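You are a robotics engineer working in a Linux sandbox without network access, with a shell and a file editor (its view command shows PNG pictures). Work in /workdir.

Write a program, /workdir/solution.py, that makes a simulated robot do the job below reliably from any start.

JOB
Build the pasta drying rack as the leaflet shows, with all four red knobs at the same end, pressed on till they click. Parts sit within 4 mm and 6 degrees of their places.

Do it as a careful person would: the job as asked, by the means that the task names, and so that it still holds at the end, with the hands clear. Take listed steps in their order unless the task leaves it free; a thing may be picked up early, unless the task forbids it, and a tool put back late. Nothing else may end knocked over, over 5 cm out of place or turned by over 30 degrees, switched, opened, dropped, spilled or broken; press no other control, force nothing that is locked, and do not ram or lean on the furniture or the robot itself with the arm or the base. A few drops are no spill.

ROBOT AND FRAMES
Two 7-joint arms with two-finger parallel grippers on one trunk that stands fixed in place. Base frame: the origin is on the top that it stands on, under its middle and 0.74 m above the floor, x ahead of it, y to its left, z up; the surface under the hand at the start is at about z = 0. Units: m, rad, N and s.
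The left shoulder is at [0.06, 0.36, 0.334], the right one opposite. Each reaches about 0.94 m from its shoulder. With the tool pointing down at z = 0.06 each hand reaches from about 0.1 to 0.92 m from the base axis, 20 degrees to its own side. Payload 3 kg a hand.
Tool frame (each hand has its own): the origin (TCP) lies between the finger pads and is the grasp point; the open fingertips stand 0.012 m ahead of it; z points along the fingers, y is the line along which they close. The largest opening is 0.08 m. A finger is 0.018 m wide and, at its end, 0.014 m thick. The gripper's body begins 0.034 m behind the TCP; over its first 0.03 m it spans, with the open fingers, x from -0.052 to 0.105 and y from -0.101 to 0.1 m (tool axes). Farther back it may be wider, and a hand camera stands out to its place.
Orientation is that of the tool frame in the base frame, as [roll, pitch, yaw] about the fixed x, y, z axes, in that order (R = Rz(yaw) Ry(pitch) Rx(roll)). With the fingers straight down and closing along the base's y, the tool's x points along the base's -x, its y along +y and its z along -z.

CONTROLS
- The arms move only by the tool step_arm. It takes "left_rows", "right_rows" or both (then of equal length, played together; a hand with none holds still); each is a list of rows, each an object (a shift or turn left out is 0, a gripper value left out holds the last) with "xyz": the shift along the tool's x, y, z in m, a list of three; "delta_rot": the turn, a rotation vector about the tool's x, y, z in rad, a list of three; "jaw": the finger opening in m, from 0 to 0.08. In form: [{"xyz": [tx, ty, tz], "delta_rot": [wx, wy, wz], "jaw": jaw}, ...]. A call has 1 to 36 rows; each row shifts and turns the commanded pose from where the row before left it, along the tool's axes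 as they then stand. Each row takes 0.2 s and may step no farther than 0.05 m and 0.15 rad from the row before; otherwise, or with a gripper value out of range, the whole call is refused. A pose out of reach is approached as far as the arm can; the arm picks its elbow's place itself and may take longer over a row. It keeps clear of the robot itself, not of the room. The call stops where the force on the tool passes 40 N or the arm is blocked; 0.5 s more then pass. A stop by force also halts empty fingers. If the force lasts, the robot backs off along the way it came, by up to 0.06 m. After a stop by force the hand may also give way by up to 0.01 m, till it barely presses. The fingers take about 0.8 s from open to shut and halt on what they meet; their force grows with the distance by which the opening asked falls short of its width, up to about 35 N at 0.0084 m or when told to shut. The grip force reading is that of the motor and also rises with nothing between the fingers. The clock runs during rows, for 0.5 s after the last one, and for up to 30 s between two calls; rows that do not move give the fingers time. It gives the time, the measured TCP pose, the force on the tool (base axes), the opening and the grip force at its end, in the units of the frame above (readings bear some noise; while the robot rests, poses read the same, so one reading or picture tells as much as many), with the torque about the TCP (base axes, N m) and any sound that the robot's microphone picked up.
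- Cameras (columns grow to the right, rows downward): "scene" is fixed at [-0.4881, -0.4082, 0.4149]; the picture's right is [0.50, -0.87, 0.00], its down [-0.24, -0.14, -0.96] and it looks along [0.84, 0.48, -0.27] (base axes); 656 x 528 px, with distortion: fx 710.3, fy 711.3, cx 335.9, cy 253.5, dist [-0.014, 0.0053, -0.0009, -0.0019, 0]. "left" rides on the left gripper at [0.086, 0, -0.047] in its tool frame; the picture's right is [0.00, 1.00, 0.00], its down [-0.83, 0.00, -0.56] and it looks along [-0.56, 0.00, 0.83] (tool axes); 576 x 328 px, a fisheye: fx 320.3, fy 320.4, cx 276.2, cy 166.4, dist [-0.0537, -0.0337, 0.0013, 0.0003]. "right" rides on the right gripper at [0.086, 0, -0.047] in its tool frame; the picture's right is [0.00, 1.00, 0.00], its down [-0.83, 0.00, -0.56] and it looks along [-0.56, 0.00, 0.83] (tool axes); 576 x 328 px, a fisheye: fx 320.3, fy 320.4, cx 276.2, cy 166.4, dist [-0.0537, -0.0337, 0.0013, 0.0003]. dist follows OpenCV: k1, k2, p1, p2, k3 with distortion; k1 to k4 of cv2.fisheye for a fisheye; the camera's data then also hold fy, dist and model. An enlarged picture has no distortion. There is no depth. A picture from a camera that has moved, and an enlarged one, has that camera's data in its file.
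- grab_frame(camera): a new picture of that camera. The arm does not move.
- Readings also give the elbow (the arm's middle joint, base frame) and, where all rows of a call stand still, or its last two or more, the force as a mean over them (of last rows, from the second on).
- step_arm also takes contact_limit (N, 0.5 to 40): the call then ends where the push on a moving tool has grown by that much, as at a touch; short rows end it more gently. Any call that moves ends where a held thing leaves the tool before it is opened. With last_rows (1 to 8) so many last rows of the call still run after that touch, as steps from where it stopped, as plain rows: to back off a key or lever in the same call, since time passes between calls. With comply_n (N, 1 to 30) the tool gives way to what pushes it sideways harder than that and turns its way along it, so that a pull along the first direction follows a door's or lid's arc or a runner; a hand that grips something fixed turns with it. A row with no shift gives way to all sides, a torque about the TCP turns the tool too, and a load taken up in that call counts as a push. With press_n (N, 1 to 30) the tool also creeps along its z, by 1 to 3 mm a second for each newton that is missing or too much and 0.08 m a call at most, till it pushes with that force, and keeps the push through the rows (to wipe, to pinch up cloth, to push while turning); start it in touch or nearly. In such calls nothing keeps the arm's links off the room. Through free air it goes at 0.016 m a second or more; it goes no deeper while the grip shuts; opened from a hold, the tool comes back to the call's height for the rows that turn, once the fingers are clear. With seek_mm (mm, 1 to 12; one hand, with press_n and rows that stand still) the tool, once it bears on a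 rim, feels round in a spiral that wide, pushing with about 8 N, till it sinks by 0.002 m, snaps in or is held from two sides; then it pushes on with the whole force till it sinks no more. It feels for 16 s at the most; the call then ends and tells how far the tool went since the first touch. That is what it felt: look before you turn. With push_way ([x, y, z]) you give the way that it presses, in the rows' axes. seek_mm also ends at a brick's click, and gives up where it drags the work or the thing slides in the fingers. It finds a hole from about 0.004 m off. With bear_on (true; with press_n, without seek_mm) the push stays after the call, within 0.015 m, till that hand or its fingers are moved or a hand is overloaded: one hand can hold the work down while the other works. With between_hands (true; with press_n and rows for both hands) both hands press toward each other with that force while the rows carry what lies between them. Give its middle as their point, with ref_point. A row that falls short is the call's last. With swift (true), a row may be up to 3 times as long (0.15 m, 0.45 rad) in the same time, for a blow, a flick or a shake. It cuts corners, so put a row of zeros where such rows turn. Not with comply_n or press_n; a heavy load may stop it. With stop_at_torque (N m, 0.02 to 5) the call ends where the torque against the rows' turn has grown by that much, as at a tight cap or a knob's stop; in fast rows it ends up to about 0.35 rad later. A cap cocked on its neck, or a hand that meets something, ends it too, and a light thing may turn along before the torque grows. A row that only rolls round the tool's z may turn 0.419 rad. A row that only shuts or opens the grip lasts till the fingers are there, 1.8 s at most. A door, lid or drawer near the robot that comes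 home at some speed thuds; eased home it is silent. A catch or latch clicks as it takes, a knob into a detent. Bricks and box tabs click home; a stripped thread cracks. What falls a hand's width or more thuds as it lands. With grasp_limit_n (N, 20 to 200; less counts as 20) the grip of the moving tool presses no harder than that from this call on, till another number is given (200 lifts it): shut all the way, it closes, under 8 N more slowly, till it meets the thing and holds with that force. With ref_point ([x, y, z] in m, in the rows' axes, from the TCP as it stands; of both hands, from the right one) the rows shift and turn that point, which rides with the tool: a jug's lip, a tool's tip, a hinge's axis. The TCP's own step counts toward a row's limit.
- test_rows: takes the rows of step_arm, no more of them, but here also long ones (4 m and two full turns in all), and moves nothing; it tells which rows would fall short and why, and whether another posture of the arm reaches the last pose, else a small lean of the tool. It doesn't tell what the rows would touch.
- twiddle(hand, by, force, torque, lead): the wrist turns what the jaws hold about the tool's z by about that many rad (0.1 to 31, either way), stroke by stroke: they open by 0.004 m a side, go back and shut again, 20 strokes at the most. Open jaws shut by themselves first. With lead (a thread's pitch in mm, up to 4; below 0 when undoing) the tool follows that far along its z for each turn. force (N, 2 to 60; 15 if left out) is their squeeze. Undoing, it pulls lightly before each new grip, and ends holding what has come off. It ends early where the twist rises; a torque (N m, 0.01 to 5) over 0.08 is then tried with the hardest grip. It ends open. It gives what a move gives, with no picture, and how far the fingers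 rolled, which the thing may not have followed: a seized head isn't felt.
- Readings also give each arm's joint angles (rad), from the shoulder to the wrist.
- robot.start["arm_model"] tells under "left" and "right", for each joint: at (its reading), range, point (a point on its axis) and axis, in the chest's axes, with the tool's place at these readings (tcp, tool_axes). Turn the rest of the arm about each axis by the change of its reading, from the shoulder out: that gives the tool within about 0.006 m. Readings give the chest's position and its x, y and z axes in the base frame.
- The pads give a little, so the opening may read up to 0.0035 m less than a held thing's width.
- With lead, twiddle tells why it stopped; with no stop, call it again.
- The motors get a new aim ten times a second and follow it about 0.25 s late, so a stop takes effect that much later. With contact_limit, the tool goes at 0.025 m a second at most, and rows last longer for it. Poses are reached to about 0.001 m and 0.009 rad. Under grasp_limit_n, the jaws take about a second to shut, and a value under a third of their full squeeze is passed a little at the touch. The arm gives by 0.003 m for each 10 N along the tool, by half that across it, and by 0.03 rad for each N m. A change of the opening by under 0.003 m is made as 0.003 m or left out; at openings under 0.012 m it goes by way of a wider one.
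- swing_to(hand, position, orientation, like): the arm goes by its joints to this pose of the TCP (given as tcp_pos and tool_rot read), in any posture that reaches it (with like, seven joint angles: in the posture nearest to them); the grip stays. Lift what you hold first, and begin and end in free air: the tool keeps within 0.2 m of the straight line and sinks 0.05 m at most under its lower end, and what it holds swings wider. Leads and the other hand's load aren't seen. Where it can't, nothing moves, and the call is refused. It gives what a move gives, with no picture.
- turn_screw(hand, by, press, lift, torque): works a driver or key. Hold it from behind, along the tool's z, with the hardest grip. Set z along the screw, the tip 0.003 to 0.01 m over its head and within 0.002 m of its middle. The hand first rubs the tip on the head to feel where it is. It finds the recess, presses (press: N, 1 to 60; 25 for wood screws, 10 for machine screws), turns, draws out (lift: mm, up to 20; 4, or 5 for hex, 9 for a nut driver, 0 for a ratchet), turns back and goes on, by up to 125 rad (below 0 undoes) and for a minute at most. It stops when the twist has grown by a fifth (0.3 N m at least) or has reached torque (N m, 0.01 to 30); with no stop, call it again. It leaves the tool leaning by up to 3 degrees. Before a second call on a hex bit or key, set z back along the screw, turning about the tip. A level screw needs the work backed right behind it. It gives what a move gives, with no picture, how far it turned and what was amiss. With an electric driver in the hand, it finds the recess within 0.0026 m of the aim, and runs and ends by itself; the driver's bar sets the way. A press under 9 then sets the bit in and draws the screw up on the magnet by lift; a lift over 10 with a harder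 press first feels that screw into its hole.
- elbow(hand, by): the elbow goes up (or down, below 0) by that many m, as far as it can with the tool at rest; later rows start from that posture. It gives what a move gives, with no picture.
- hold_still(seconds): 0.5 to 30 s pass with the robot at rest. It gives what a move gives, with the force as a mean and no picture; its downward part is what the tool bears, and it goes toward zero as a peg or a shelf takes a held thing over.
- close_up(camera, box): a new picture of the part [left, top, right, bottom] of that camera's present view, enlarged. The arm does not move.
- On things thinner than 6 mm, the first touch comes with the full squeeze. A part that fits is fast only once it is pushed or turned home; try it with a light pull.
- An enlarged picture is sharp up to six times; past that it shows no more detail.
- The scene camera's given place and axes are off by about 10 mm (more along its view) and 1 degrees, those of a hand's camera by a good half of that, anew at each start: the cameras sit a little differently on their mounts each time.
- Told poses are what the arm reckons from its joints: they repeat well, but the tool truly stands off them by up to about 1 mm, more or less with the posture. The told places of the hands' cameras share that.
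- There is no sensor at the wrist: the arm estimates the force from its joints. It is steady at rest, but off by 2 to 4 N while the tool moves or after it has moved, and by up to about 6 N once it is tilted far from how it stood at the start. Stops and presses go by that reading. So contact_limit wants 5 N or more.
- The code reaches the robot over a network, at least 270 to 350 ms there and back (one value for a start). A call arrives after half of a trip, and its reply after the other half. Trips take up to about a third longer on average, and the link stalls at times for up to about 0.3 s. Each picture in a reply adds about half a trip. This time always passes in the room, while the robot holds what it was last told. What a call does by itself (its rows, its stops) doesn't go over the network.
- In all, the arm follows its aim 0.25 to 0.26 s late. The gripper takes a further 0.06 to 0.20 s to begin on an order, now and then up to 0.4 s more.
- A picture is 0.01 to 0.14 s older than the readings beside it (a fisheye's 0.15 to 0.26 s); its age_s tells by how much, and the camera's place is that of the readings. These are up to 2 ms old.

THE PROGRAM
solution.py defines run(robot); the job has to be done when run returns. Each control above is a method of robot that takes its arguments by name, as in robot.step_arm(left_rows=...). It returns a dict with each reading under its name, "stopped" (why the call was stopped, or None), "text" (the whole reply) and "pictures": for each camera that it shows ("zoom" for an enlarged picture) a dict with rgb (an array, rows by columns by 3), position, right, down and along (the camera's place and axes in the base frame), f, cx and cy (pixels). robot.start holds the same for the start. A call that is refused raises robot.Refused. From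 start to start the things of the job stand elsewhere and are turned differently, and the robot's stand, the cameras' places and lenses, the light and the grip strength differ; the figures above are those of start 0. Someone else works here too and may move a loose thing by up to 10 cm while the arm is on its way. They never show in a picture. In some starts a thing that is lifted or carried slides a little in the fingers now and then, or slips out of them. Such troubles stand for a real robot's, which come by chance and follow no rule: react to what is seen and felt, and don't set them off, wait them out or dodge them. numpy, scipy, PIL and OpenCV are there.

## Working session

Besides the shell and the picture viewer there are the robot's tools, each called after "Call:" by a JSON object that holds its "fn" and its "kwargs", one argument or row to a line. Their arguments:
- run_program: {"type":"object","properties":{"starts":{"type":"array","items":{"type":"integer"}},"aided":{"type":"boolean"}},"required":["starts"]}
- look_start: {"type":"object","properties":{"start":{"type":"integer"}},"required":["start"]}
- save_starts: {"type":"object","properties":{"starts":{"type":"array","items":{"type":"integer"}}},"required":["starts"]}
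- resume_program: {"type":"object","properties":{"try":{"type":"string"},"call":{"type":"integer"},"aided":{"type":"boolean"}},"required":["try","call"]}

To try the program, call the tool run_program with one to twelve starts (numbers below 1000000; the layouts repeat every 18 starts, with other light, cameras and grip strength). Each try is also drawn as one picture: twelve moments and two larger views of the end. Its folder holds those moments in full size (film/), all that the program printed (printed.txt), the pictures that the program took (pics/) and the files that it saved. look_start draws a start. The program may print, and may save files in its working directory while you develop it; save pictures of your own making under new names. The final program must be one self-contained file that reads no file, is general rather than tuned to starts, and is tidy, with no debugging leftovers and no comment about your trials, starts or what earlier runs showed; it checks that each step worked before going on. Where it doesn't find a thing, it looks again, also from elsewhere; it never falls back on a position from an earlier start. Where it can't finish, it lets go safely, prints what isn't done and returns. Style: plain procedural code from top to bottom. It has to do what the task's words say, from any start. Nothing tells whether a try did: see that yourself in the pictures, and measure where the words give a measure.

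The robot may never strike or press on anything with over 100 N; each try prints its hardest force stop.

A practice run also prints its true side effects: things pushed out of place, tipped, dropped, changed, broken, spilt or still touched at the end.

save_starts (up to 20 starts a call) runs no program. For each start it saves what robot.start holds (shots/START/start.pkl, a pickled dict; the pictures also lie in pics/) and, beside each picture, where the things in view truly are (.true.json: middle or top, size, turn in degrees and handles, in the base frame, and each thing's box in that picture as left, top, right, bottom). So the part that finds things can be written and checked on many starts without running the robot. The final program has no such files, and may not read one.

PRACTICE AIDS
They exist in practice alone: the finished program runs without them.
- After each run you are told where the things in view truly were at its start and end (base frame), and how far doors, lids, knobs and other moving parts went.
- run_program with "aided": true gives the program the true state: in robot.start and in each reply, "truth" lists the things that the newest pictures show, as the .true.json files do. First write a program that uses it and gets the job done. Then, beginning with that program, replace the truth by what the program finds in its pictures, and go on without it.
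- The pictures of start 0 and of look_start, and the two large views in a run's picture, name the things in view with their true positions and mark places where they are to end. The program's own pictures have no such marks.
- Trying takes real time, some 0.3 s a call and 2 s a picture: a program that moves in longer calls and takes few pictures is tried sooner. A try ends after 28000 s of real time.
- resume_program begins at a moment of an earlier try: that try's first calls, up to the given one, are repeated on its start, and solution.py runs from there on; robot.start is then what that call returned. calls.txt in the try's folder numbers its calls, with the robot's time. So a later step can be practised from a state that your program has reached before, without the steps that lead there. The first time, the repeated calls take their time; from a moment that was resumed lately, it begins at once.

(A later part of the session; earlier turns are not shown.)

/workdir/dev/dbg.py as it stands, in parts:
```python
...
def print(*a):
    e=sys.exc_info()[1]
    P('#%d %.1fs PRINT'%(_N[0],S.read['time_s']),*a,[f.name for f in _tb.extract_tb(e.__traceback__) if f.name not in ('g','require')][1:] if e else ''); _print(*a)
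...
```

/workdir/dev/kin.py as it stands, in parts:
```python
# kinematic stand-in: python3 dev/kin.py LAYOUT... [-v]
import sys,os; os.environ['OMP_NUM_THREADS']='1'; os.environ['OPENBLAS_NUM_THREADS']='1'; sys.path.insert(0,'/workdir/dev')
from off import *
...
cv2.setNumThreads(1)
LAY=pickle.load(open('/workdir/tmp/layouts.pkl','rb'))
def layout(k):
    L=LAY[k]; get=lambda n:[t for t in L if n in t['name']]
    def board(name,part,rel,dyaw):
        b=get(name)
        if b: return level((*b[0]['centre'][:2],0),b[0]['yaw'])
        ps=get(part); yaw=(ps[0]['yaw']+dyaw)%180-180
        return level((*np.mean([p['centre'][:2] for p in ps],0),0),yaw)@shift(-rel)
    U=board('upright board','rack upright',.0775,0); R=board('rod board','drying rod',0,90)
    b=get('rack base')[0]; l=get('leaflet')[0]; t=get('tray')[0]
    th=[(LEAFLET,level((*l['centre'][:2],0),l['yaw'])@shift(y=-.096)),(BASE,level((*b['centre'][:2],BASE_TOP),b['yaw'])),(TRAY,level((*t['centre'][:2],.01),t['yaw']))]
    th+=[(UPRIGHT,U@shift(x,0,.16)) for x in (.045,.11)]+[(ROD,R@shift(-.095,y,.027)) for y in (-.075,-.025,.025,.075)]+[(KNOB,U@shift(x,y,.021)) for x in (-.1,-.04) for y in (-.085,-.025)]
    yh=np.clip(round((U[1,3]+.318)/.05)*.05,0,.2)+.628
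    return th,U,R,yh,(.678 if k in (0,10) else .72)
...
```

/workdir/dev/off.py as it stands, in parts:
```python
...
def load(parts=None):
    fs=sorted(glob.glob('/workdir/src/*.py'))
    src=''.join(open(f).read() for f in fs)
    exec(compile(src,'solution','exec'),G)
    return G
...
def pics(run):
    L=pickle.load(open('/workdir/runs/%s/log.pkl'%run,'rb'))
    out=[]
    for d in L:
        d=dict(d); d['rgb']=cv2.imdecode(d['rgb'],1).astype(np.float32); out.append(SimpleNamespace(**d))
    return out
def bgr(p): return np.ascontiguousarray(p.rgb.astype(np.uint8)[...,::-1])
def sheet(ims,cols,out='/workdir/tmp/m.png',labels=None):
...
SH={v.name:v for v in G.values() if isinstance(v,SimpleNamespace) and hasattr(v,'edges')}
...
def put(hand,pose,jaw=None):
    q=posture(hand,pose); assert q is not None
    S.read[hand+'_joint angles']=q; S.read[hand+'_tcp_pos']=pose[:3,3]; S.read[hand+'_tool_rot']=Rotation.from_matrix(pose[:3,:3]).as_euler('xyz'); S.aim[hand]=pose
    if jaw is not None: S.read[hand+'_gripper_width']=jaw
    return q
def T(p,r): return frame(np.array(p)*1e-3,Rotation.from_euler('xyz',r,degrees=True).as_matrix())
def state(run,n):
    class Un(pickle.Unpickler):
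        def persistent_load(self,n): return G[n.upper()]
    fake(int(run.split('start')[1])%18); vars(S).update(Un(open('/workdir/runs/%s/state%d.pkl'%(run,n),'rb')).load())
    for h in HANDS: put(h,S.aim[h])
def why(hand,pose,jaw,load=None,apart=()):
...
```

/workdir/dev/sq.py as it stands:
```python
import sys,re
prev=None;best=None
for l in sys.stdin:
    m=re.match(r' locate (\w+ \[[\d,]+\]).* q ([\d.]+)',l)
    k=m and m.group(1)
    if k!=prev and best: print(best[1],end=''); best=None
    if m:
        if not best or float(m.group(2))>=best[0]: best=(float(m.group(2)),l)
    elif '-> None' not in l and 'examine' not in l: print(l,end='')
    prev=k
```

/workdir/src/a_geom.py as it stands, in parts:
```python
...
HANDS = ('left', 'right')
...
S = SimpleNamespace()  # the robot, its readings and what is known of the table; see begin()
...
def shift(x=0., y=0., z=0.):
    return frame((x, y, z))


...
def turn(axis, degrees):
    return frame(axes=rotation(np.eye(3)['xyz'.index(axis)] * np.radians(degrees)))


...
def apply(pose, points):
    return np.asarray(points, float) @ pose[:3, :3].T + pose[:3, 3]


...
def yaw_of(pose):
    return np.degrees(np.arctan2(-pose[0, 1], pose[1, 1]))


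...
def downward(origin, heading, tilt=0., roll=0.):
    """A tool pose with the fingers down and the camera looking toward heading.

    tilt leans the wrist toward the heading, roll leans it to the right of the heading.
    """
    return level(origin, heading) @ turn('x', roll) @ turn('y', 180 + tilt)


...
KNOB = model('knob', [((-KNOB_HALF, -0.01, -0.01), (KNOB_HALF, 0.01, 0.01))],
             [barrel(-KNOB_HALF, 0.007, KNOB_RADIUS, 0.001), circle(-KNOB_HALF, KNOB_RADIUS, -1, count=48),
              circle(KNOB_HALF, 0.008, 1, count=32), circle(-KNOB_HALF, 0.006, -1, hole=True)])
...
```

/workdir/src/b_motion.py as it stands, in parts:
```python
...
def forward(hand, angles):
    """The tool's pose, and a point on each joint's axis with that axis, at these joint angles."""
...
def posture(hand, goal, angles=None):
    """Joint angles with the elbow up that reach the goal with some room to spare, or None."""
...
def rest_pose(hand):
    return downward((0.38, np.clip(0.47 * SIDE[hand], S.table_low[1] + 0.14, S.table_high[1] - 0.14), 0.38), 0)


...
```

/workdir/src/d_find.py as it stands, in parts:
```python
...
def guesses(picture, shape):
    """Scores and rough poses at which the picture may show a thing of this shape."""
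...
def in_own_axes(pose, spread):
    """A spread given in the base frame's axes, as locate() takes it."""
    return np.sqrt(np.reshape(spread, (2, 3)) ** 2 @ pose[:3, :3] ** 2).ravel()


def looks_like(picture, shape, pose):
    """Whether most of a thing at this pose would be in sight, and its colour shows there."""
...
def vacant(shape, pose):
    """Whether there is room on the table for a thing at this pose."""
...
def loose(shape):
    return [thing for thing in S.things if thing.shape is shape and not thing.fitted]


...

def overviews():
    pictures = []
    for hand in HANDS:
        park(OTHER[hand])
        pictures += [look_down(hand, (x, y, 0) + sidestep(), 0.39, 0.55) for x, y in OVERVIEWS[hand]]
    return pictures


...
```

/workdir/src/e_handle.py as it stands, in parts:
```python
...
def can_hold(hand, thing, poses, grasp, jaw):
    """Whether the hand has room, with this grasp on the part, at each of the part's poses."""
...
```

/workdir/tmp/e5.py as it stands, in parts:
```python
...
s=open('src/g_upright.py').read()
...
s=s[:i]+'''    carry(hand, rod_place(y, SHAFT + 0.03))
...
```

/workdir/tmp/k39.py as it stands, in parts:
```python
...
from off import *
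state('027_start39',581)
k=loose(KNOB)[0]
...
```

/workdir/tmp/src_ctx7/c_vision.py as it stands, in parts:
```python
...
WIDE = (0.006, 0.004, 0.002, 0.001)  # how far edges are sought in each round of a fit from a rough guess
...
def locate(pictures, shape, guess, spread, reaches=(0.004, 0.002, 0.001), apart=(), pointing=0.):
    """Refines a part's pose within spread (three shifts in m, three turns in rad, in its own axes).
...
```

View /workdir/tmp/m.png

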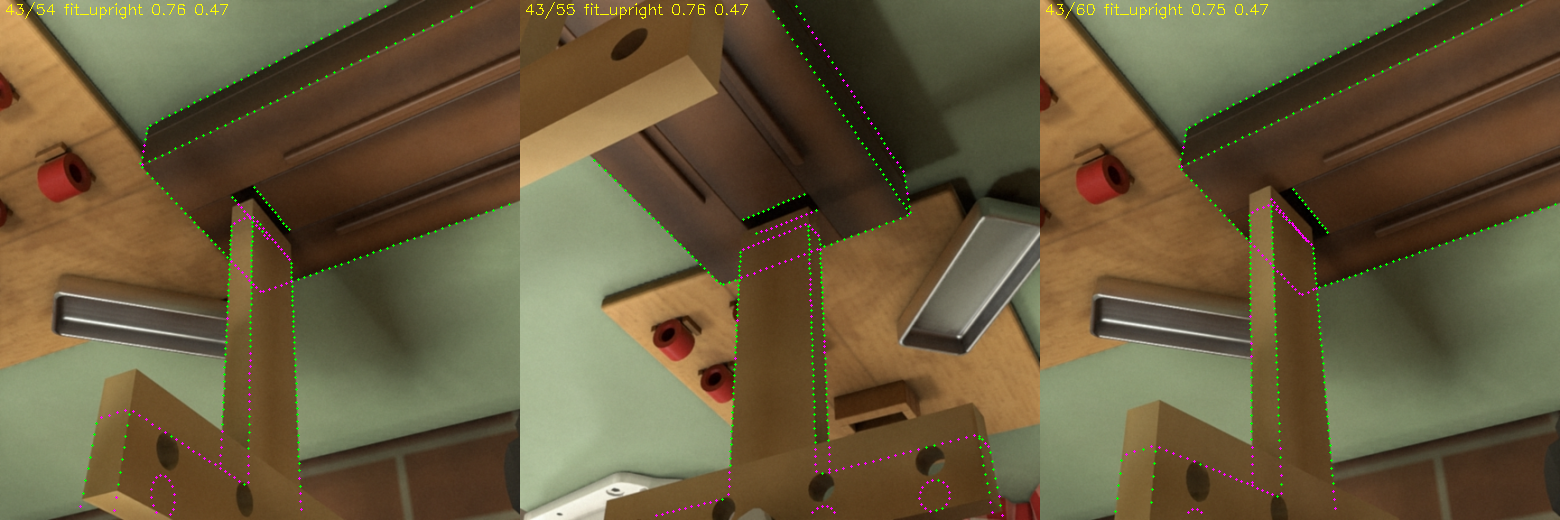

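```bash
cd /workdir && sed -i 's/| head -\$3/| sed "s\/the force on the tool changed.*got\\"\/\/" | grep -v "${5:-^$}" | head -$3/' t && ./t 028_start38 "fit_knob \[-0.022" 24 400 "find_rack\|inspect" | cut -c1-200; ./t 028_start39 "fit_knob \[0.066" 14 400 "find_rack\|inspect" | cut -c1-200; grep -B4 -A4 "passed its limit" runs/028_start39/trace.txt | python3 dev/sq.py | cut -c1-220;  grep -B2 -A1 "passed its limit" runs/028_start43/trace.txt | python3 dev/sq.py | cut -c1-220
```

```text
== 028_start38
#613 1312.6s > fit_knob [-0.022]
 locate knob [136,137] T[296.8,-275.1,20.2][0.0,-0.2,-94.5] d [0. 0. -0.2 -0. -2.5 1.4] q 0.86
#625 1343.0s > pick [left,knobT[296.8,-275.1,20.2][0.0,-0.2,-94.5],[T[0.0,0.0,7.5][-179.8,0.0,90.0],0.021,0.029,[0.0,0.
 locate knob [138] T[297.0,-275.7,20.1][0.0,-0.2,-94.5] d [0.6 0.2 -0. 0. -0. -0.8] q 0.94
#632 1359.1s > put_down [left,T[173.8,120.6,10.7][0.0,0.1,-89.8]]
 #633 1363.0s travel [left,False] -> False
 #633 1363.0s travel [left,T[171.4,120.5,67.2][-179.8,-19.8,0.1]] -> False
#633 1363.0s PRINT Setback: the knob could not be carried over. ['fit_knob','slip_knob_on','fetch','rehandle','put_down','carry']
#646 1396.2s > fit_knob [-0.022]
#652 1413.8s > survey [knob]
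#664 1439.1s > survey [knob]
 locate knob [158,159] T[287.8,-524.9,11.1][0.0,0.2,-23.8] d [0. 0.3 -1.2 0. -0. -16.7] q 0.19
#688 1487.9s > survey [knob]
#699 1514.1s PRINT Setback: no knob is where it seemed to be. ['fit_knob','slip_knob_on','fetch','next_loose']
#712 1546.7s > fit_knob [-0.022]
 locate knob [170,171] T[285.6,-530.1,5.3][0.0,0.4,-24.8] d [-0. -0. -2.6 -0. 0.7 10.5] q 0.18
#722 1579.2s > survey [knob]
#734 1603.6s > survey [knob]
#748 1631.4s PRINT Setback: no knob is where it seemed to be. ['fit_knob','slip_knob_on','fetch','next_loose']
#750 1634.0s > put_down [left,T[297.1,-275.0,20.1][-20.0,-0.2,-94.5]]
#767 1677.8s > fit_knob [-0.022]
 locate knob [188,189] T[297.1,-274.0,20.9][0.0,-0.2,-95.0] d [0.1 0. -0.7 0. -1.8 -1.9] q 0.81
#778 1711.2s > pick [left,knobT[297.1,-274.0,20.9][0.0,-0.2,-95.0],[T[0.0,0.0,7.5][-179.8,0.0,90.0],0.021,0.029,[0.0,0.
== 028_start39
#776 1656.1s > fit_knob [0.066]
#797 1707.8s > fit_knob [0.066]
 locate knob [172,173] T[218.1,-279.5,20.2][0.0,0.4,-89.0] d [0.1 0. -0.1 0. -2.2 -1.2] q 0.93
#811 1755.6s > pick [left,knobT[218.1,-279.5,20.2][0.0,0.4,-89.0],[T[-7.1,0.0,7.4][-180.0,20.4,-180.0],0.021,0.029,[0.0
 locate knob [175] T[217.0,-280.2,20.2][-0.0,0.4,-89.1] d [0.6 -1.1 -0. -0. 0. -2.1] q 0.69
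 #816 1766.9s step_arm ["left hand out of reach,approached as far as the arm can: row 7 (row 7: the arm would meet the robot's body; short by 0.004 m and 0.0 rad)"] l F[0.4 -0.3 1.7] M[0.1,-0.01,-0.18
 #816 1766.9s move [left,T[216.9,-273.2,27.7][-180.0,20.0,90.9]] -> False
#816 1766.9s PRINT Setback: the fingers met something beside the knob. ['fit_knob','slip_knob_on','fetch','rehandle','pick','take_hold','close_on']
#830 1803.2s > fit_knob [0.066]
 locate knob [182,183] T[218.1,-279.4,20.2][-0.0,0.3,-88.9] d [0. 0. -0.1 0. -1.4 -0.3] q 0.93
#844 1849.3s PRINT Setback: the knob lies where it cannot be taken. ['fit_knob','slip_knob_on','fetch','rehandle']
#857 1889.6s > fit_knob [0.066]
 locate knob [191,192] T[218.3,-279.4,20.2][-0.0,0.3,-89.0] d [0. 0. -0. 0. -1.6 -0.3] q 0.93
     locate base [17] T[230.1, -6.5, 32.3][-0.1, -0.5, 74.8] d [-1.5  1.3 -0.4  0.  -0.6  1. ] q 0.99
     #45 94.0s step_arm ['stopped in row 6 (right hand): the held thing left the tool'] r F[-0.4  1.   0.3] M[-0.24, 0.0, 0.04] p[240.6, 9.2, 50.6] w28.3
  #45 94.0s move [right,T[370.0, 40.0, 50.3][-180.0, 0.0, -90.0]] -> False
     #47 96.6s step_arm ['stopped in row 1 (right hand): the force on the tool passed its limit at 57 N'] r F[0.6 1.  1.2] M[-0.01, 0.04, -0.03] p[241.9, 8.6, 46.7] w58.3
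#48 98.4s PRINT Setback: the base did not follow the hand. ['set_base']
#50 100.3s > set_base []
     locate base [18, 19] T[222.4, 14.0, 32.4][0.0, -0.6, 76.5] d [-0.2 -0.3 -0.4 -0.5 -0.7  2.2] q 0.98
#134 294.3s PRINT Setback: the upright did not go down its slot. ['fit_upright']
#136 297.4s > put_down [right,T[320.0, -249.0, 147.2][-1.1, -0.2, -93.0]]
     #138 301.7s step_arm ['stopped in row 2 (right hand): the force on the tool passed its limit at 53 N'] r F[-0.8  0.4 -1.6] M[0.16, 0.03, 0.22] p[325.5, -247.4, 204.7] w11.0
  #138 301.7s move [right,T[320.7, -249.4, 184.2][179.9, -10.0, 177.2]] -> False
```

```bash
cd /workdir && for s in 50 54; do grep -B12 "PRINT Setback: no" runs/028_start$s/trace.txt | python3 dev/sq.py | cut -c1-180; done; grep -B2 "PRINT Setback: the rod is not" runs/028_start39/trace.txt | cut -c1-300; grep -B5 "PRINT Setback: the knob does not" runs/028_start48/trace.txt | sed "s/the force on the tool changed.*got\"//"| cut -c1-200
```

```text
#32 38.4s > set_base []
     locate base [14, 15] T[255.7, 155.0, 33.0][0.2, -0.1, 14.1] d [-0.1 -0.  -0.3 -0.8  0.8 -0.4] q 0.95
     locate base [17] T[255.4, 154.5, 32.6][0.2, -0.1, 14.1] d [-0.4 -0.4 -0.4 -0.3  0.5 -0.1] q 0.99
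CHECKPOINT 62
#62 136.0s > fit_upright [-0.09]
     locate upright [24, 25] T[390.2, 413.1, 162.8][-2.3, 0.9, -170.5] d [-0.1  1.3  1.2 -5.5 -5.6  7.1] q 0.42
#67 147.3s PRINT Setback: no upright is where it seemed to be. ['fit_upright', 'fetch', 'next_loose']
CHECKPOINT 134
#134 284.8s > fit_rod [-0.066]
   inspect 42 b[350.8, 125.3, 31.3]0.94 u[-90.3, -0.2, 127.9]0.90 u[90.3, -0.1, 128.2]0.98
#143 308.2s > survey [rod]
     locate rod [48, 49] T[664.4, 603.3, 25.6][0.0, -0.1, -165.1] d [-0.6 -0.  -0.3  0.  -0.4 -2.5] q 0.25
#157 338.7s > survey [rod]
#166 353.2s PRINT Setback: no rod is where it seemed to be. ['fit_rod', 'thread_rod', 'fetch', 'next_loose']
#776 1656.1s > fit_knob [0.066]
   inspect 165 b[369.7, 40.4, 31.7]0.58 u[-86.6, 1.7, 129.8]0.62 u[89.5, -0.3, 128.7]0.71 r[-96.8, -66.8, 128.3]0.61 r[-97.0, -21.6, 128.9]0.45
#783 1669.7s PRINT Setback: the rod is not where it was. ['fit_knob', 'inspect', 'inspect', 'refit']
#755 1599.0s > lay_fingers [left,rodT[458.0, 193.0, 159.9][-0.0, -0.1, -84.9],T[456.8, 208.3, 159.6][-0.0, -0.2, -84.8]]
  #758 1607.3s lay_fingers  -> None
     #763 1614.8s step_arm ["stopped in row 3 (right hand): ] r F[-0.3 -2.5  2.1] M[0.34, -0.05, 0.11] p[477.2, -18.9, 166.2] w20.6
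  #763 1614.8s move [right,T[476.3, -12.7, 165.1][179.9, -0.4, -84.8]] -> False
     steer False [5.9, 0.0, 0.4]  [-0.3 -2.5  2.1]
#763 1614.8s PRINT Setback: the knob does not go over the rod. ['fit_knob', 'slip_knob_on']
```

```bash
cd /workdir && cat > tmp/det.py <<'X'
import sys,time,os; sys.path.insert(0,'dev')
from off import *
run,name=sys.argv[1:3]
P=pics(run); state(run,32); sh=SH[name]
order=['leaflet','base','upright','tray','rod','knob']
ps=[p for p in P[:16] if 'overviews' in p.by]
S.things=[t for t in S.things if order.index(t.shape.name)<order.index(name)]
out=[]
for p in ps:
    for score,guess in guesses(p,sh):
        v,l=vacant(sh,guess),looks_like(p,sh,guess)
        pose,share=locate([p],sh,guess,in_own_axes(guess,(0.004, 0.004, 0.002, 0.005, 0.005, 0.2)),WIDE)
        out.append((score*share,p.n,score,share,v,l,np.rint(apply(pose,sh.middle)*1e3),round(yaw_of(pose))))
for o in sorted(out,key=lambda o:-o[0])[:int(sys.argv[3])]: print('%.2f pic%d %.2f %.2f'%o[:4],*o[4:])
sheet([cv2.resize(bgr(p),(480,480),interpolation=cv2.INTER_AREA) for p in ps],4,'tmp/%s.png'%name,[p.n for p in ps])
X
python3 tmp/det.py 028_start50 upright 8; python3 tmp/det.py 028_start54 rod 22; python3 -c "
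import cv2,numpy as np; cv2.imwrite('tmp/m.png',np.vstack([cv2.imread('tmp/upright.png'),cv2.imread('tmp/rod.png')]))"; sed -n 1,3p runs/028_start54/trace.txt; grep -n "examine" runs/028_start54/trace.txt | sed -n 9,16p | cut -c1-150;  grep -n "examine" runs/028_start50/trace.txt | sed -n 3,8p | cut -c1-150
```

```text
1.14 pic13 1.44 0.79 True True [ 422. -200.   95.] 108
1.03 pic12 1.39 0.74 True True [ 423. -200.   94.] 108
0.86 pic10 1.10 0.79 True True [392. 417.  94.] -170
0.61 pic12 1.17 0.52 True True [ 439. -264.   94.] 108
0.58 pic12 0.96 0.61 True True [ 413. -259.   94.] 108
0.58 pic11 1.01 0.58 True True [350. 361.  94.] -170
0.56 pic11 1.00 0.56 True True [297. 152.  94.] 104
0.55 pic11 1.13 0.48 True True [308. 353.  94.] -169
0.96 pic10 1.23 0.78 True True [296. 516.  27.] -88
0.90 pic10 1.16 0.78 True True [346. 517.  27.] -88
0.83 pic11 1.03 0.81 False True [666. -19.  27.] 90
0.79 pic10 1.16 0.69 True True [346. 502.  27.] 92
0.75 pic10 1.23 0.61 True True [297. 501.  27.] 92
0.70 pic13 0.98 0.72 True False [279.  85.  27.] 61
0.67 pic11 1.04 0.64 True False [524. 123.  27.] -15
0.66 pic11 1.04 0.64 True False [538. 120.  27.] 165
0.65 pic11 0.96 0.68 True True [346. 488.  27.] -88
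0.62 pic11 1.01 0.61 True True [196. 483.  27.] -88
0.60 pic10 1.04 0.58 True True [552. 573.  27.] 16
0.60 pic11 0.95 0.63 True True [297. 487.  27.] -88
0.59 pic10 1.04 0.56 True True [570. 578.  27.] -164
0.58 pic10 1.25 0.47 True True [199. 512.  27.] -84
0.58 pic11 1.03 0.56 False True [667.  -1.  27.] -90
0.58 pic11 1.02 0.56 False False [214. 143.  27.] -123
0.57 pic11 0.96 0.59 True True [347. 470.  27.] 92
0.56 pic11 1.01 0.55 True True [196. 466.  27.] 92
0.55 pic13 1.01 0.55 False False [535. 172.  27.] -162
0.55 pic12 0.98 0.56 False True [ 667. -245.   27.] -90
0.54 pic13 0.98 0.56 True False [287.  99.  27.] -119
0.54 pic11 0.99 0.55 False False [573. 110.  27.] -15
CHECKPOINT 0
#22 25.0s > survey [leaflet,base,upright,tray,rod,knob]
  #32 39.7s survey  -> None
51:#141 305.7s > examine [left,rodT[460.7, 547.2, 26.9][0.0, 0.0, 15.8]]
54:#153 332.4s > examine [left,rodT[660.7, 604.1, 27.2][-0.0, -0.0, -164.1]]
58:#166 353.2s > examine [right,rodT[460.9, 547.1, 26.8][-0.0, -0.0, 15.8]]
65:#187 415.5s > examine [left,rodT[460.9, 547.1, 26.8][-0.0, -0.0, 15.8]]
68:#199 445.1s > examine [left,rodT[342.3, 613.3, 26.4][0.0, -0.0, -87.9]]
70:  #203 453.8s examine  -> rodT[342.6, 612.2, 27.8][0.0, 0.1, -88.0]
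94:#273 592.2s > examine [left,rodT[292.6, 609.8, 26.6][0.0, 0.0, -87.9]]
96:  #278 603.0s examine  -> rodT[292.4, 610.2, 28.0][-0.0, 0.2, -88.0]
13:#63 140.3s > examine [right,uprightT[391.5, 417.0, 160.1][0.0, 0.3, -169.9]]
14:#63 140.3s > examine [right,uprightT[391.5, 417.0, 160.1][0.0, 0.3, -169.9]]
15:#63 140.3s > examine [left,uprightT[391.5, 417.0, 160.1][0.0, 0.3, -169.9]]
24:#90 196.0s > examine [right,uprightT[421.6, -200.1, 159.9][0.0, 0.1, 107.8]]
26:  #94 208.2s examine  -> uprightT[421.5, -199.7, 160.5][0.0, 0.1, 107.8]
37:#114 255.5s > examine [right,uprightT[441.5, -261.4, 160.2][-0.0, 0.0, 107.7]]
```

View /workdir/tmp/m.png

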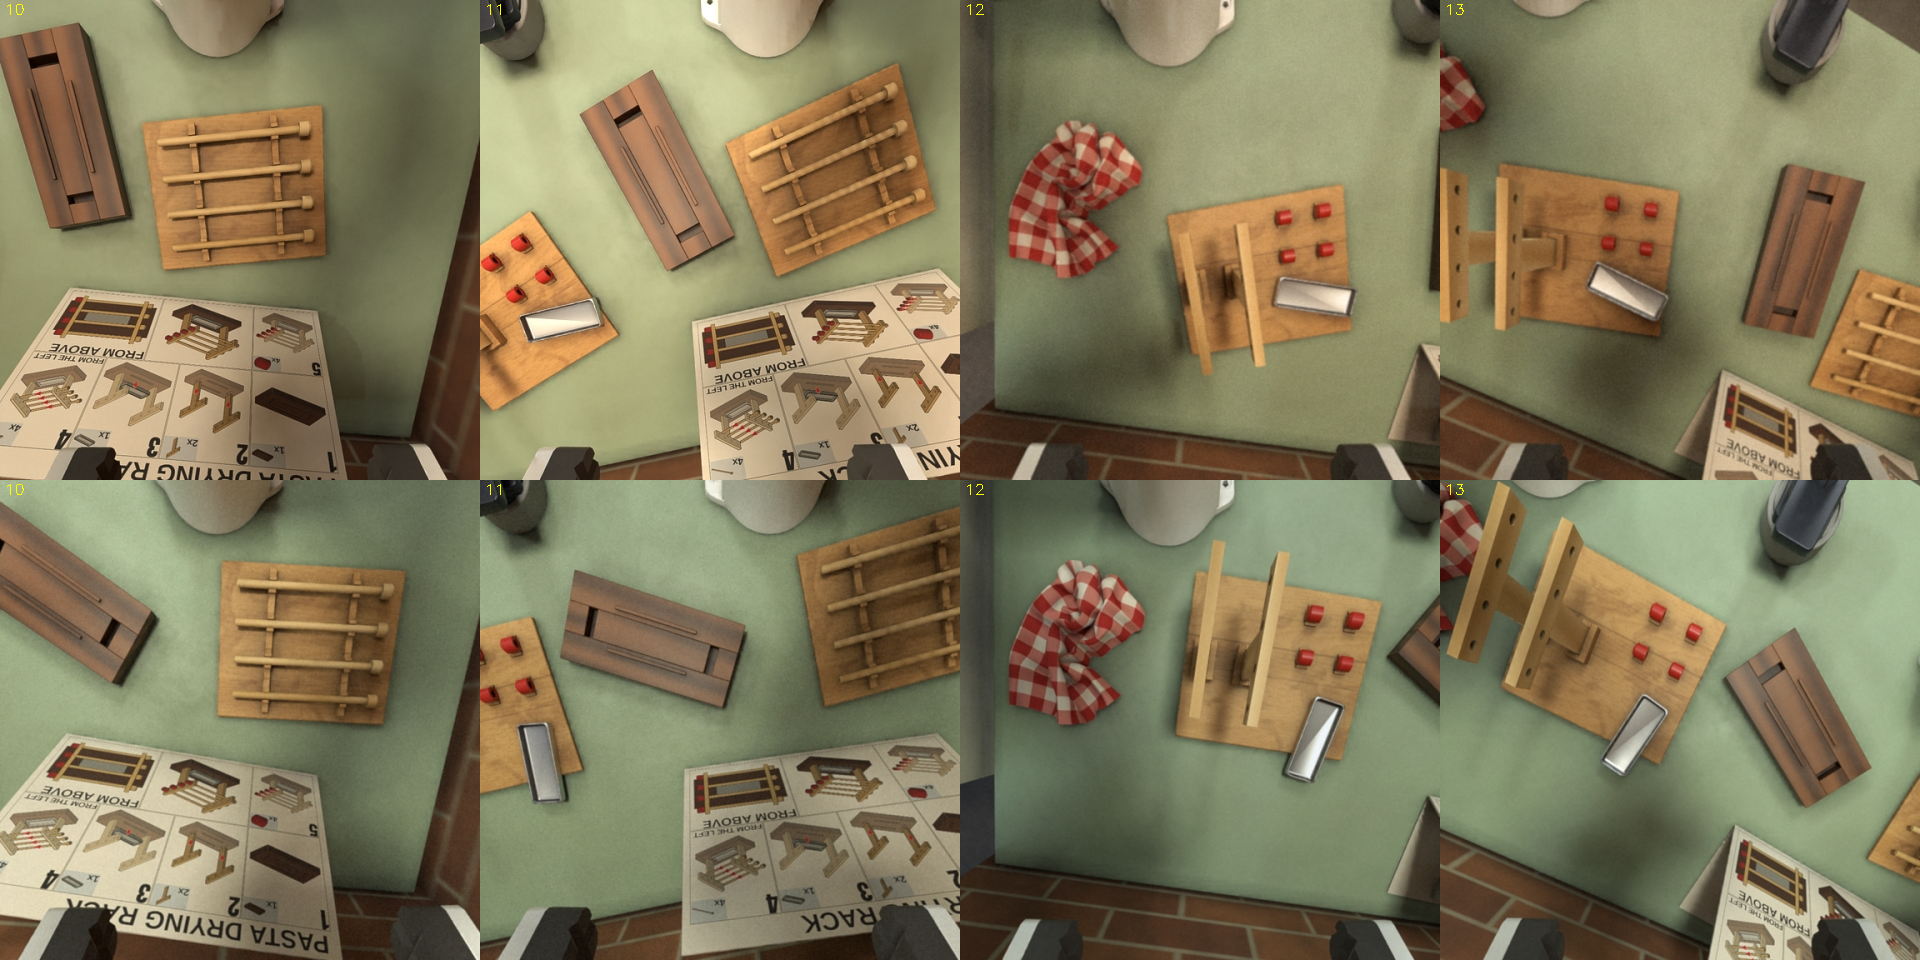

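```bash
cd /workdir && cat > tmp/det2.py <<'X'
import sys,time,os; os.environ['OMP_NUM_THREADS']='1'; os.environ['OPENBLAS_NUM_THREADS']='1'; sys.path.insert(0,'dev')
from off import *
cv2.setNumThreads(1)
LAY=pickle.load(open('/workdir/tmp/layouts.pkl','rb'))
def one(run):
  P=pics(run); res=run[-2:]
  for name,key in (('upright','rack upright'),('rod','drying rod')):
    state(run,sorted(int(f[5:-4]) for f in os.listdir('runs/'+run) if f.startswith('state'))[1]); sh=SH[name]
    order=['leaflet','base','upright','tray','rod','knob']
    ps=[p for p in P[:20] if 'overviews' in p.by][:4]
    true={tuple(t['centre']) for p in ps for t in p.truth if t['name']==key}; true=np.array(sorted(true))
    S.things=[t for t in S.things if order.index(t.shape.name)<2]
    out=[]
    for p in ps:
        for score,guess in guesses(p,sh):
            if vacant(sh,guess) and looks_like(p,sh,guess):
                sp=in_own_axes(guess,(0.004, 0.004, 0.002, 0.005, 0.005, 0.2))
                pose,share=locate([p],sh,guess,sp,WIDE)
                both=[q for q in ps if q.hand==p.hand]
                pose2,s2=locate(both,sh,pose,sp,WIDE)
                d=norm(true-apply(pose2,sh.middle),axis=1)
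                out.append((d.argmin() if d.min()<.02 else -1 if d.min()>.05 else -2,score*share,score*s2,s2))
    out=np.array(out)
    for c in (1,2,3):
        b=[out[out[:,0]==i,c].max(initial=0) for i in range(-1,len(true))]
        res+=' | %s %.2f<%s'%(name[0],b[0],' '.join('%.2f'%v for v in sorted(b[1:])[:1+(name=='rod')]))
  return res
from multiprocessing import Pool
with Pool(2) as p:
    for r in p.imap(one,sorted(r for r in os.listdir('runs') if r.startswith(('028','027')) and not r.startswith(('027_start38','027_start39','027_start42','027_start43')))): print(r,flush=True)
X
timeout 570 python3 tmp/det2.py
```

```text
36 | u 0.84<1.30 | u 0.60<1.22 | u 0.61<0.82 | r 0.63<0.53 0.85 | r 0.49<0.61 0.78 | r 0.47<0.50 0.65
40 | u 0.64<1.05 | u 0.48<0.98 | u 0.47<0.68 | r 0.49<0.84 0.84 | r 0.41<0.82 0.83 | r 0.42<0.69 0.71
44 | u 0.70<1.28 | u 0.57<1.14 | u 0.63<0.81 | r 0.64<0.81 0.83 | r 0.55<0.77 0.78 | r 0.53<0.64 0.69
45 | u 0.46<1.30 | u 0.39<1.16 | u 0.41<0.77 | r 0.58<0.81 0.83 | r 0.50<0.84 0.85 | r 0.49<0.72 0.73
46 | u 0.69<1.16 | u 0.47<1.04 | u 0.49<0.78 | r 0.58<0.67 0.71 | r 0.44<0.69 0.72 | r 0.48<0.63 0.66
38 | u 0.71<0.92 | u 0.60<0.82 | u 0.63<0.59 | r 0.67<0.93 0.94 | r 0.52<0.90 0.95 | r 0.51<0.77 0.77
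39 | u 0.70<1.03 | u 0.49<0.99 | u 0.47<0.70 | r 0.50<0.91 1.00 | r 0.50<0.90 0.92 | r 0.51<0.78 0.80
42 | u 0.73<0.89 | u 0.54<0.83 | u 0.55<0.57 | r 0.54<0.96 0.96 | r 0.41<0.97 0.98 | r 0.43<0.78 0.82
43 | u 0.84<1.08 | u 0.57<0.99 | u 0.52<0.71 | r 0.61<0.88 0.90 | r 0.52<0.88 0.90 | r 0.51<0.73 0.74
47 | u 0.76<1.19 | u 0.62<1.02 | u 0.65<0.70 | r 0.46<0.90 0.94 | r 0.34<0.84 0.90 | r 0.37<0.70 0.72
48 | u 0.56<0.94 | u 0.44<0.88 | u 0.43<0.65 | r 0.49<0.88 0.88 | r 0.54<0.88 0.91 | r 0.54<0.76 0.76
49 | u 0.60<0.95 | u 0.57<0.75 | u 0.53<0.54 | r 0.63<0.95 0.98 | r 0.42<0.90 0.91 | r 0.41<0.75 0.76
50 | u 0.86<0.61 | u 0.61<0.72 | u 0.55<0.61 | r 0.65<0.99 1.00 | r 0.53<0.99 1.00 | r 0.57<0.78 0.81
51 | u 0.52<1.08 | u 0.36<0.82 | u 0.40<0.56 | r 0.59<0.89 0.89 | r 0.47<0.83 0.84 | r 0.49<0.72 0.72
52 | u 0.63<1.01 | u 0.40<1.01 | u 0.44<0.74 | r 0.53<0.72 0.76 | r 0.47<0.67 0.73 | r 0.49<0.60 0.66
53 | u 0.62<0.91 | u 0.40<0.96 | u 0.43<0.64 | r 0.46<0.76 0.81 | r 0.39<0.74 0.81 | r 0.42<0.63 0.67
54 | u 0.66<1.29 | u 0.56<1.04 | u 0.58<0.74 | r 0.60<0.49 0.58 | r 0.50<0.53 0.84 | r 0.50<0.42 0.69
```

```bash
cd /workdir && cat > tmp/k39b.py <<'X'
import sys,time,os; sys.path.insert(0,'dev')
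from off import *
state('028_start39',776)
k=loose(KNOB)[0]; k.pose=T((217,-280,21),(0,0,-89))
for h in HANDS: put(h,rest_pose(h),.03)
for h in HANDS:
  for head in (90,-90,0,180):
    for t in range(-40,31,10):
        g=turn('z',head)@downward((0,0,.0075),0,t); p=k.pose@g
        q=posture(h,p)
        if q is not None: print(h,head,t,why(h,p,.029,None,[k]),np.rint(forward(h,q)[1][[3,4]]*1e3).tolist(),can_hold(h,k,[shift(z=.05)@k.pose,k.pose],g,.029))
X
python3 tmp/k39b.py | sed "s/, ([0-9, ]*))/)/g; s/'to_bounds': ([^)]*)//"; grep -h "robot's body\|out of reach" runs/02[5-8]*/trace.txt | cut -c1-260 | python3 dev/sq.py| sed 's/approached as far as the arm can//' | sort -k1,1 | uniq | head -20
```

```text
left 90 -30 {'to_other': (-58.6, [3, 929]), 'to_mast': (-3.0, [910]), } [[58.0, 75.0, 493.0], [141.0, -200.0, 225.0]] False
left 90 -20 {'to_other': (-54.7, [9, 929]), 'to_mast': (9.0, [910]), } [[92.0, 81.0, 500.0], [164.0, -195.0, 230.0]] False
left 90 -10 {'to_other': (-29.1, [9, 929]), } [[115.0, 85.0, 502.0], [182.0, -193.0, 233.0]] False
left 90 0 {'to_other': (-6.8, [0, 469]), } [[127.0, 87.0, 500.0], [196.0, -195.0, 236.0]] False
left 90 10 {'to_other': (-16.8, [9, 924]), } [[139.0, 87.0, 495.0], [215.0, -200.0, 239.0]] False
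left 90 20 {'to_other': (-8.9, [9, 924]), } [[152.0, 86.0, 486.0], [240.0, -207.0, 240.0]] False
left 90 30 {'to_other': (18.5, [9, 924]), } [[166.0, 84.0, 472.0], [269.0, -213.0, 237.0]] True
left -90 -40 {} [[182.0, 81.0, 453.0], [301.0, -217.0, 227.0]] False
left -90 -30 {'to_other': (18.7, [9, 924]), } [[166.0, 84.0, 472.0], [269.0, -213.0, 237.0]] False
left -90 -20 {'to_other': (-8.7, [9, 924]), } [[152.0, 86.0, 486.0], [240.0, -207.0, 240.0]] False
left -90 -10 {'to_other': (-16.6, [9, 924]), } [[139.0, 87.0, 495.0], [215.0, -200.0, 239.0]] False
left -90 0 {'to_other': (-3.0, [9, 924]), } [[127.0, 87.0, 500.0], [196.0, -195.0, 236.0]] False
left -90 10 {'to_other': (-29.1, [9, 929]), } [[115.0, 85.0, 502.0], [182.0, -193.0, 233.0]] False
left -90 20 {'to_other': (-54.7, [9, 929]), 'to_mast': (16.4, [910]), } [[105.0, 83.0, 501.0], [168.0, -196.0, 231.0]] False
left -90 30 {'to_other': (-58.6, [3, 929]), 'to_mast': (9.0, [910]), } [[94.0, 79.0, 496.0], [149.0, -204.0, 229.0]] False
left 0 -40 {'to_other': (10.9, [0, 6]), } [[216.0, 109.0, 473.0], [162.0, -93.0, 141.0]] False
left 0 -30 {'to_other': (5.1, [0, 6]), } [[171.0, 101.0, 499.0], [162.0, -116.0, 172.0]] False
left 0 -20 {'to_other': (-0.5, [0, 6]), } [[137.0, 96.0, 511.0], [176.0, -136.0, 196.0]] False
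left 0 -10 {'to_other': (-5.7, [0, 6]), } [[128.0, 94.0, 510.0], [189.0, -162.0, 218.0]] False
left 0 0 {'to_other': (-12.0, [1, 524]), } [[127.0, 87.0, 501.0], [196.0, -194.0, 236.0]] False
left 0 10 {'to_other': (-26.8, [9, 924]), } [[127.0, 76.0, 481.0], [200.0, -231.0, 247.0]] False
left 0 20 {'to_other': (-46.3, [9, 923]), 'to_mast': (16.4, [910]), } [[127.0, 62.0, 450.0], [202.0, -269.0, 253.0]] False
left 0 30 {'to_other': (-66.3, [3, 924]), 'to_mast': (8.8, [910]), } [[126.0, 47.0, 399.0], [203.0, -308.0, 251.0]] False
left 180 -30 {'to_other': (-66.3, [3, 924]), 'to_mast': (8.8, [910]), } [[126.0, 47.0, 399.0], [203.0, -309.0, 251.0]] False
left 180 -20 {'to_other': (-46.3, [9, 923]), 'to_mast': (16.5, [910]), } [[127.0, 62.0, 449.0], [202.0, -270.0, 253.0]] False
left 180 -10 {'to_other': (-26.5, [9, 924]), } [[129.0, 77.0, 481.0], [201.0, -231.0, 247.0]] False
left 180 0 {'to_other': (-12.0, [1, 844]), } [[134.0, 89.0, 500.0], [199.0, -194.0, 236.0]] False
left 180 10 {'to_other': (-5.7, [0, 369]), } [[144.0, 98.0, 509.0], [196.0, -160.0, 217.0]] False
left 180 20 {'to_other': (-0.5, [0, 369]), } [[160.0, 103.0, 509.0], [196.0, -129.0, 194.0]] False
left 180 30 {'to_other': (5.1, [0, 369]), } [[178.0, 104.0, 499.0], [198.0, -102.0, 165.0]] True
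right -90 -40 {} [[198.0, -309.0, 626.0], [283.0, -279.0, 244.0]] False
right 0 -40 {} [[163.0, -265.0, 629.0], [218.0, -214.0, 244.0]] False
     #816 1766.9s step_arm ["left hand out of reach, : row 7 (row 7: the arm would meet the robot's body; short by 0.004 m and 0.0 rad)"] l F[ 0.4 -0.3  1.7] M[0.1, -0.01, -0.18] p[217.4, -273.2, 53.9] w29.0
     #876 1945.6s step_arm ["left hand out of reach, : row 8 (row 8: the arm would meet the robot's body; short by 0.004 m and 0.0 rad)"] l F[-2.  -1.2  2.7] M[0.11, -0.16, -0.15] p[217.7, -272.8, 48.6] w29.0
     #936 2125.9s step_arm ["left hand out of reach, : row 5 (row 5: the arm would meet the robot's body; short by 0.004 m and 0.0 rad)"] l F[-1.4 -1.4  3.5] M[0.18, -0.16, -0.18] p[218.5, -272.9, 62.0] w29.0
     #996 2306.6s step_arm ["left hand out of reach, : row 9 (row 9: the arm would meet the robot's body; short by 0.004 m and 0.0 rad)"] l F[-1.3  0.9  1.5] M[-0.05, 0.07, -0.03] p[217.8, -272.7, 46.7] w29.0
```

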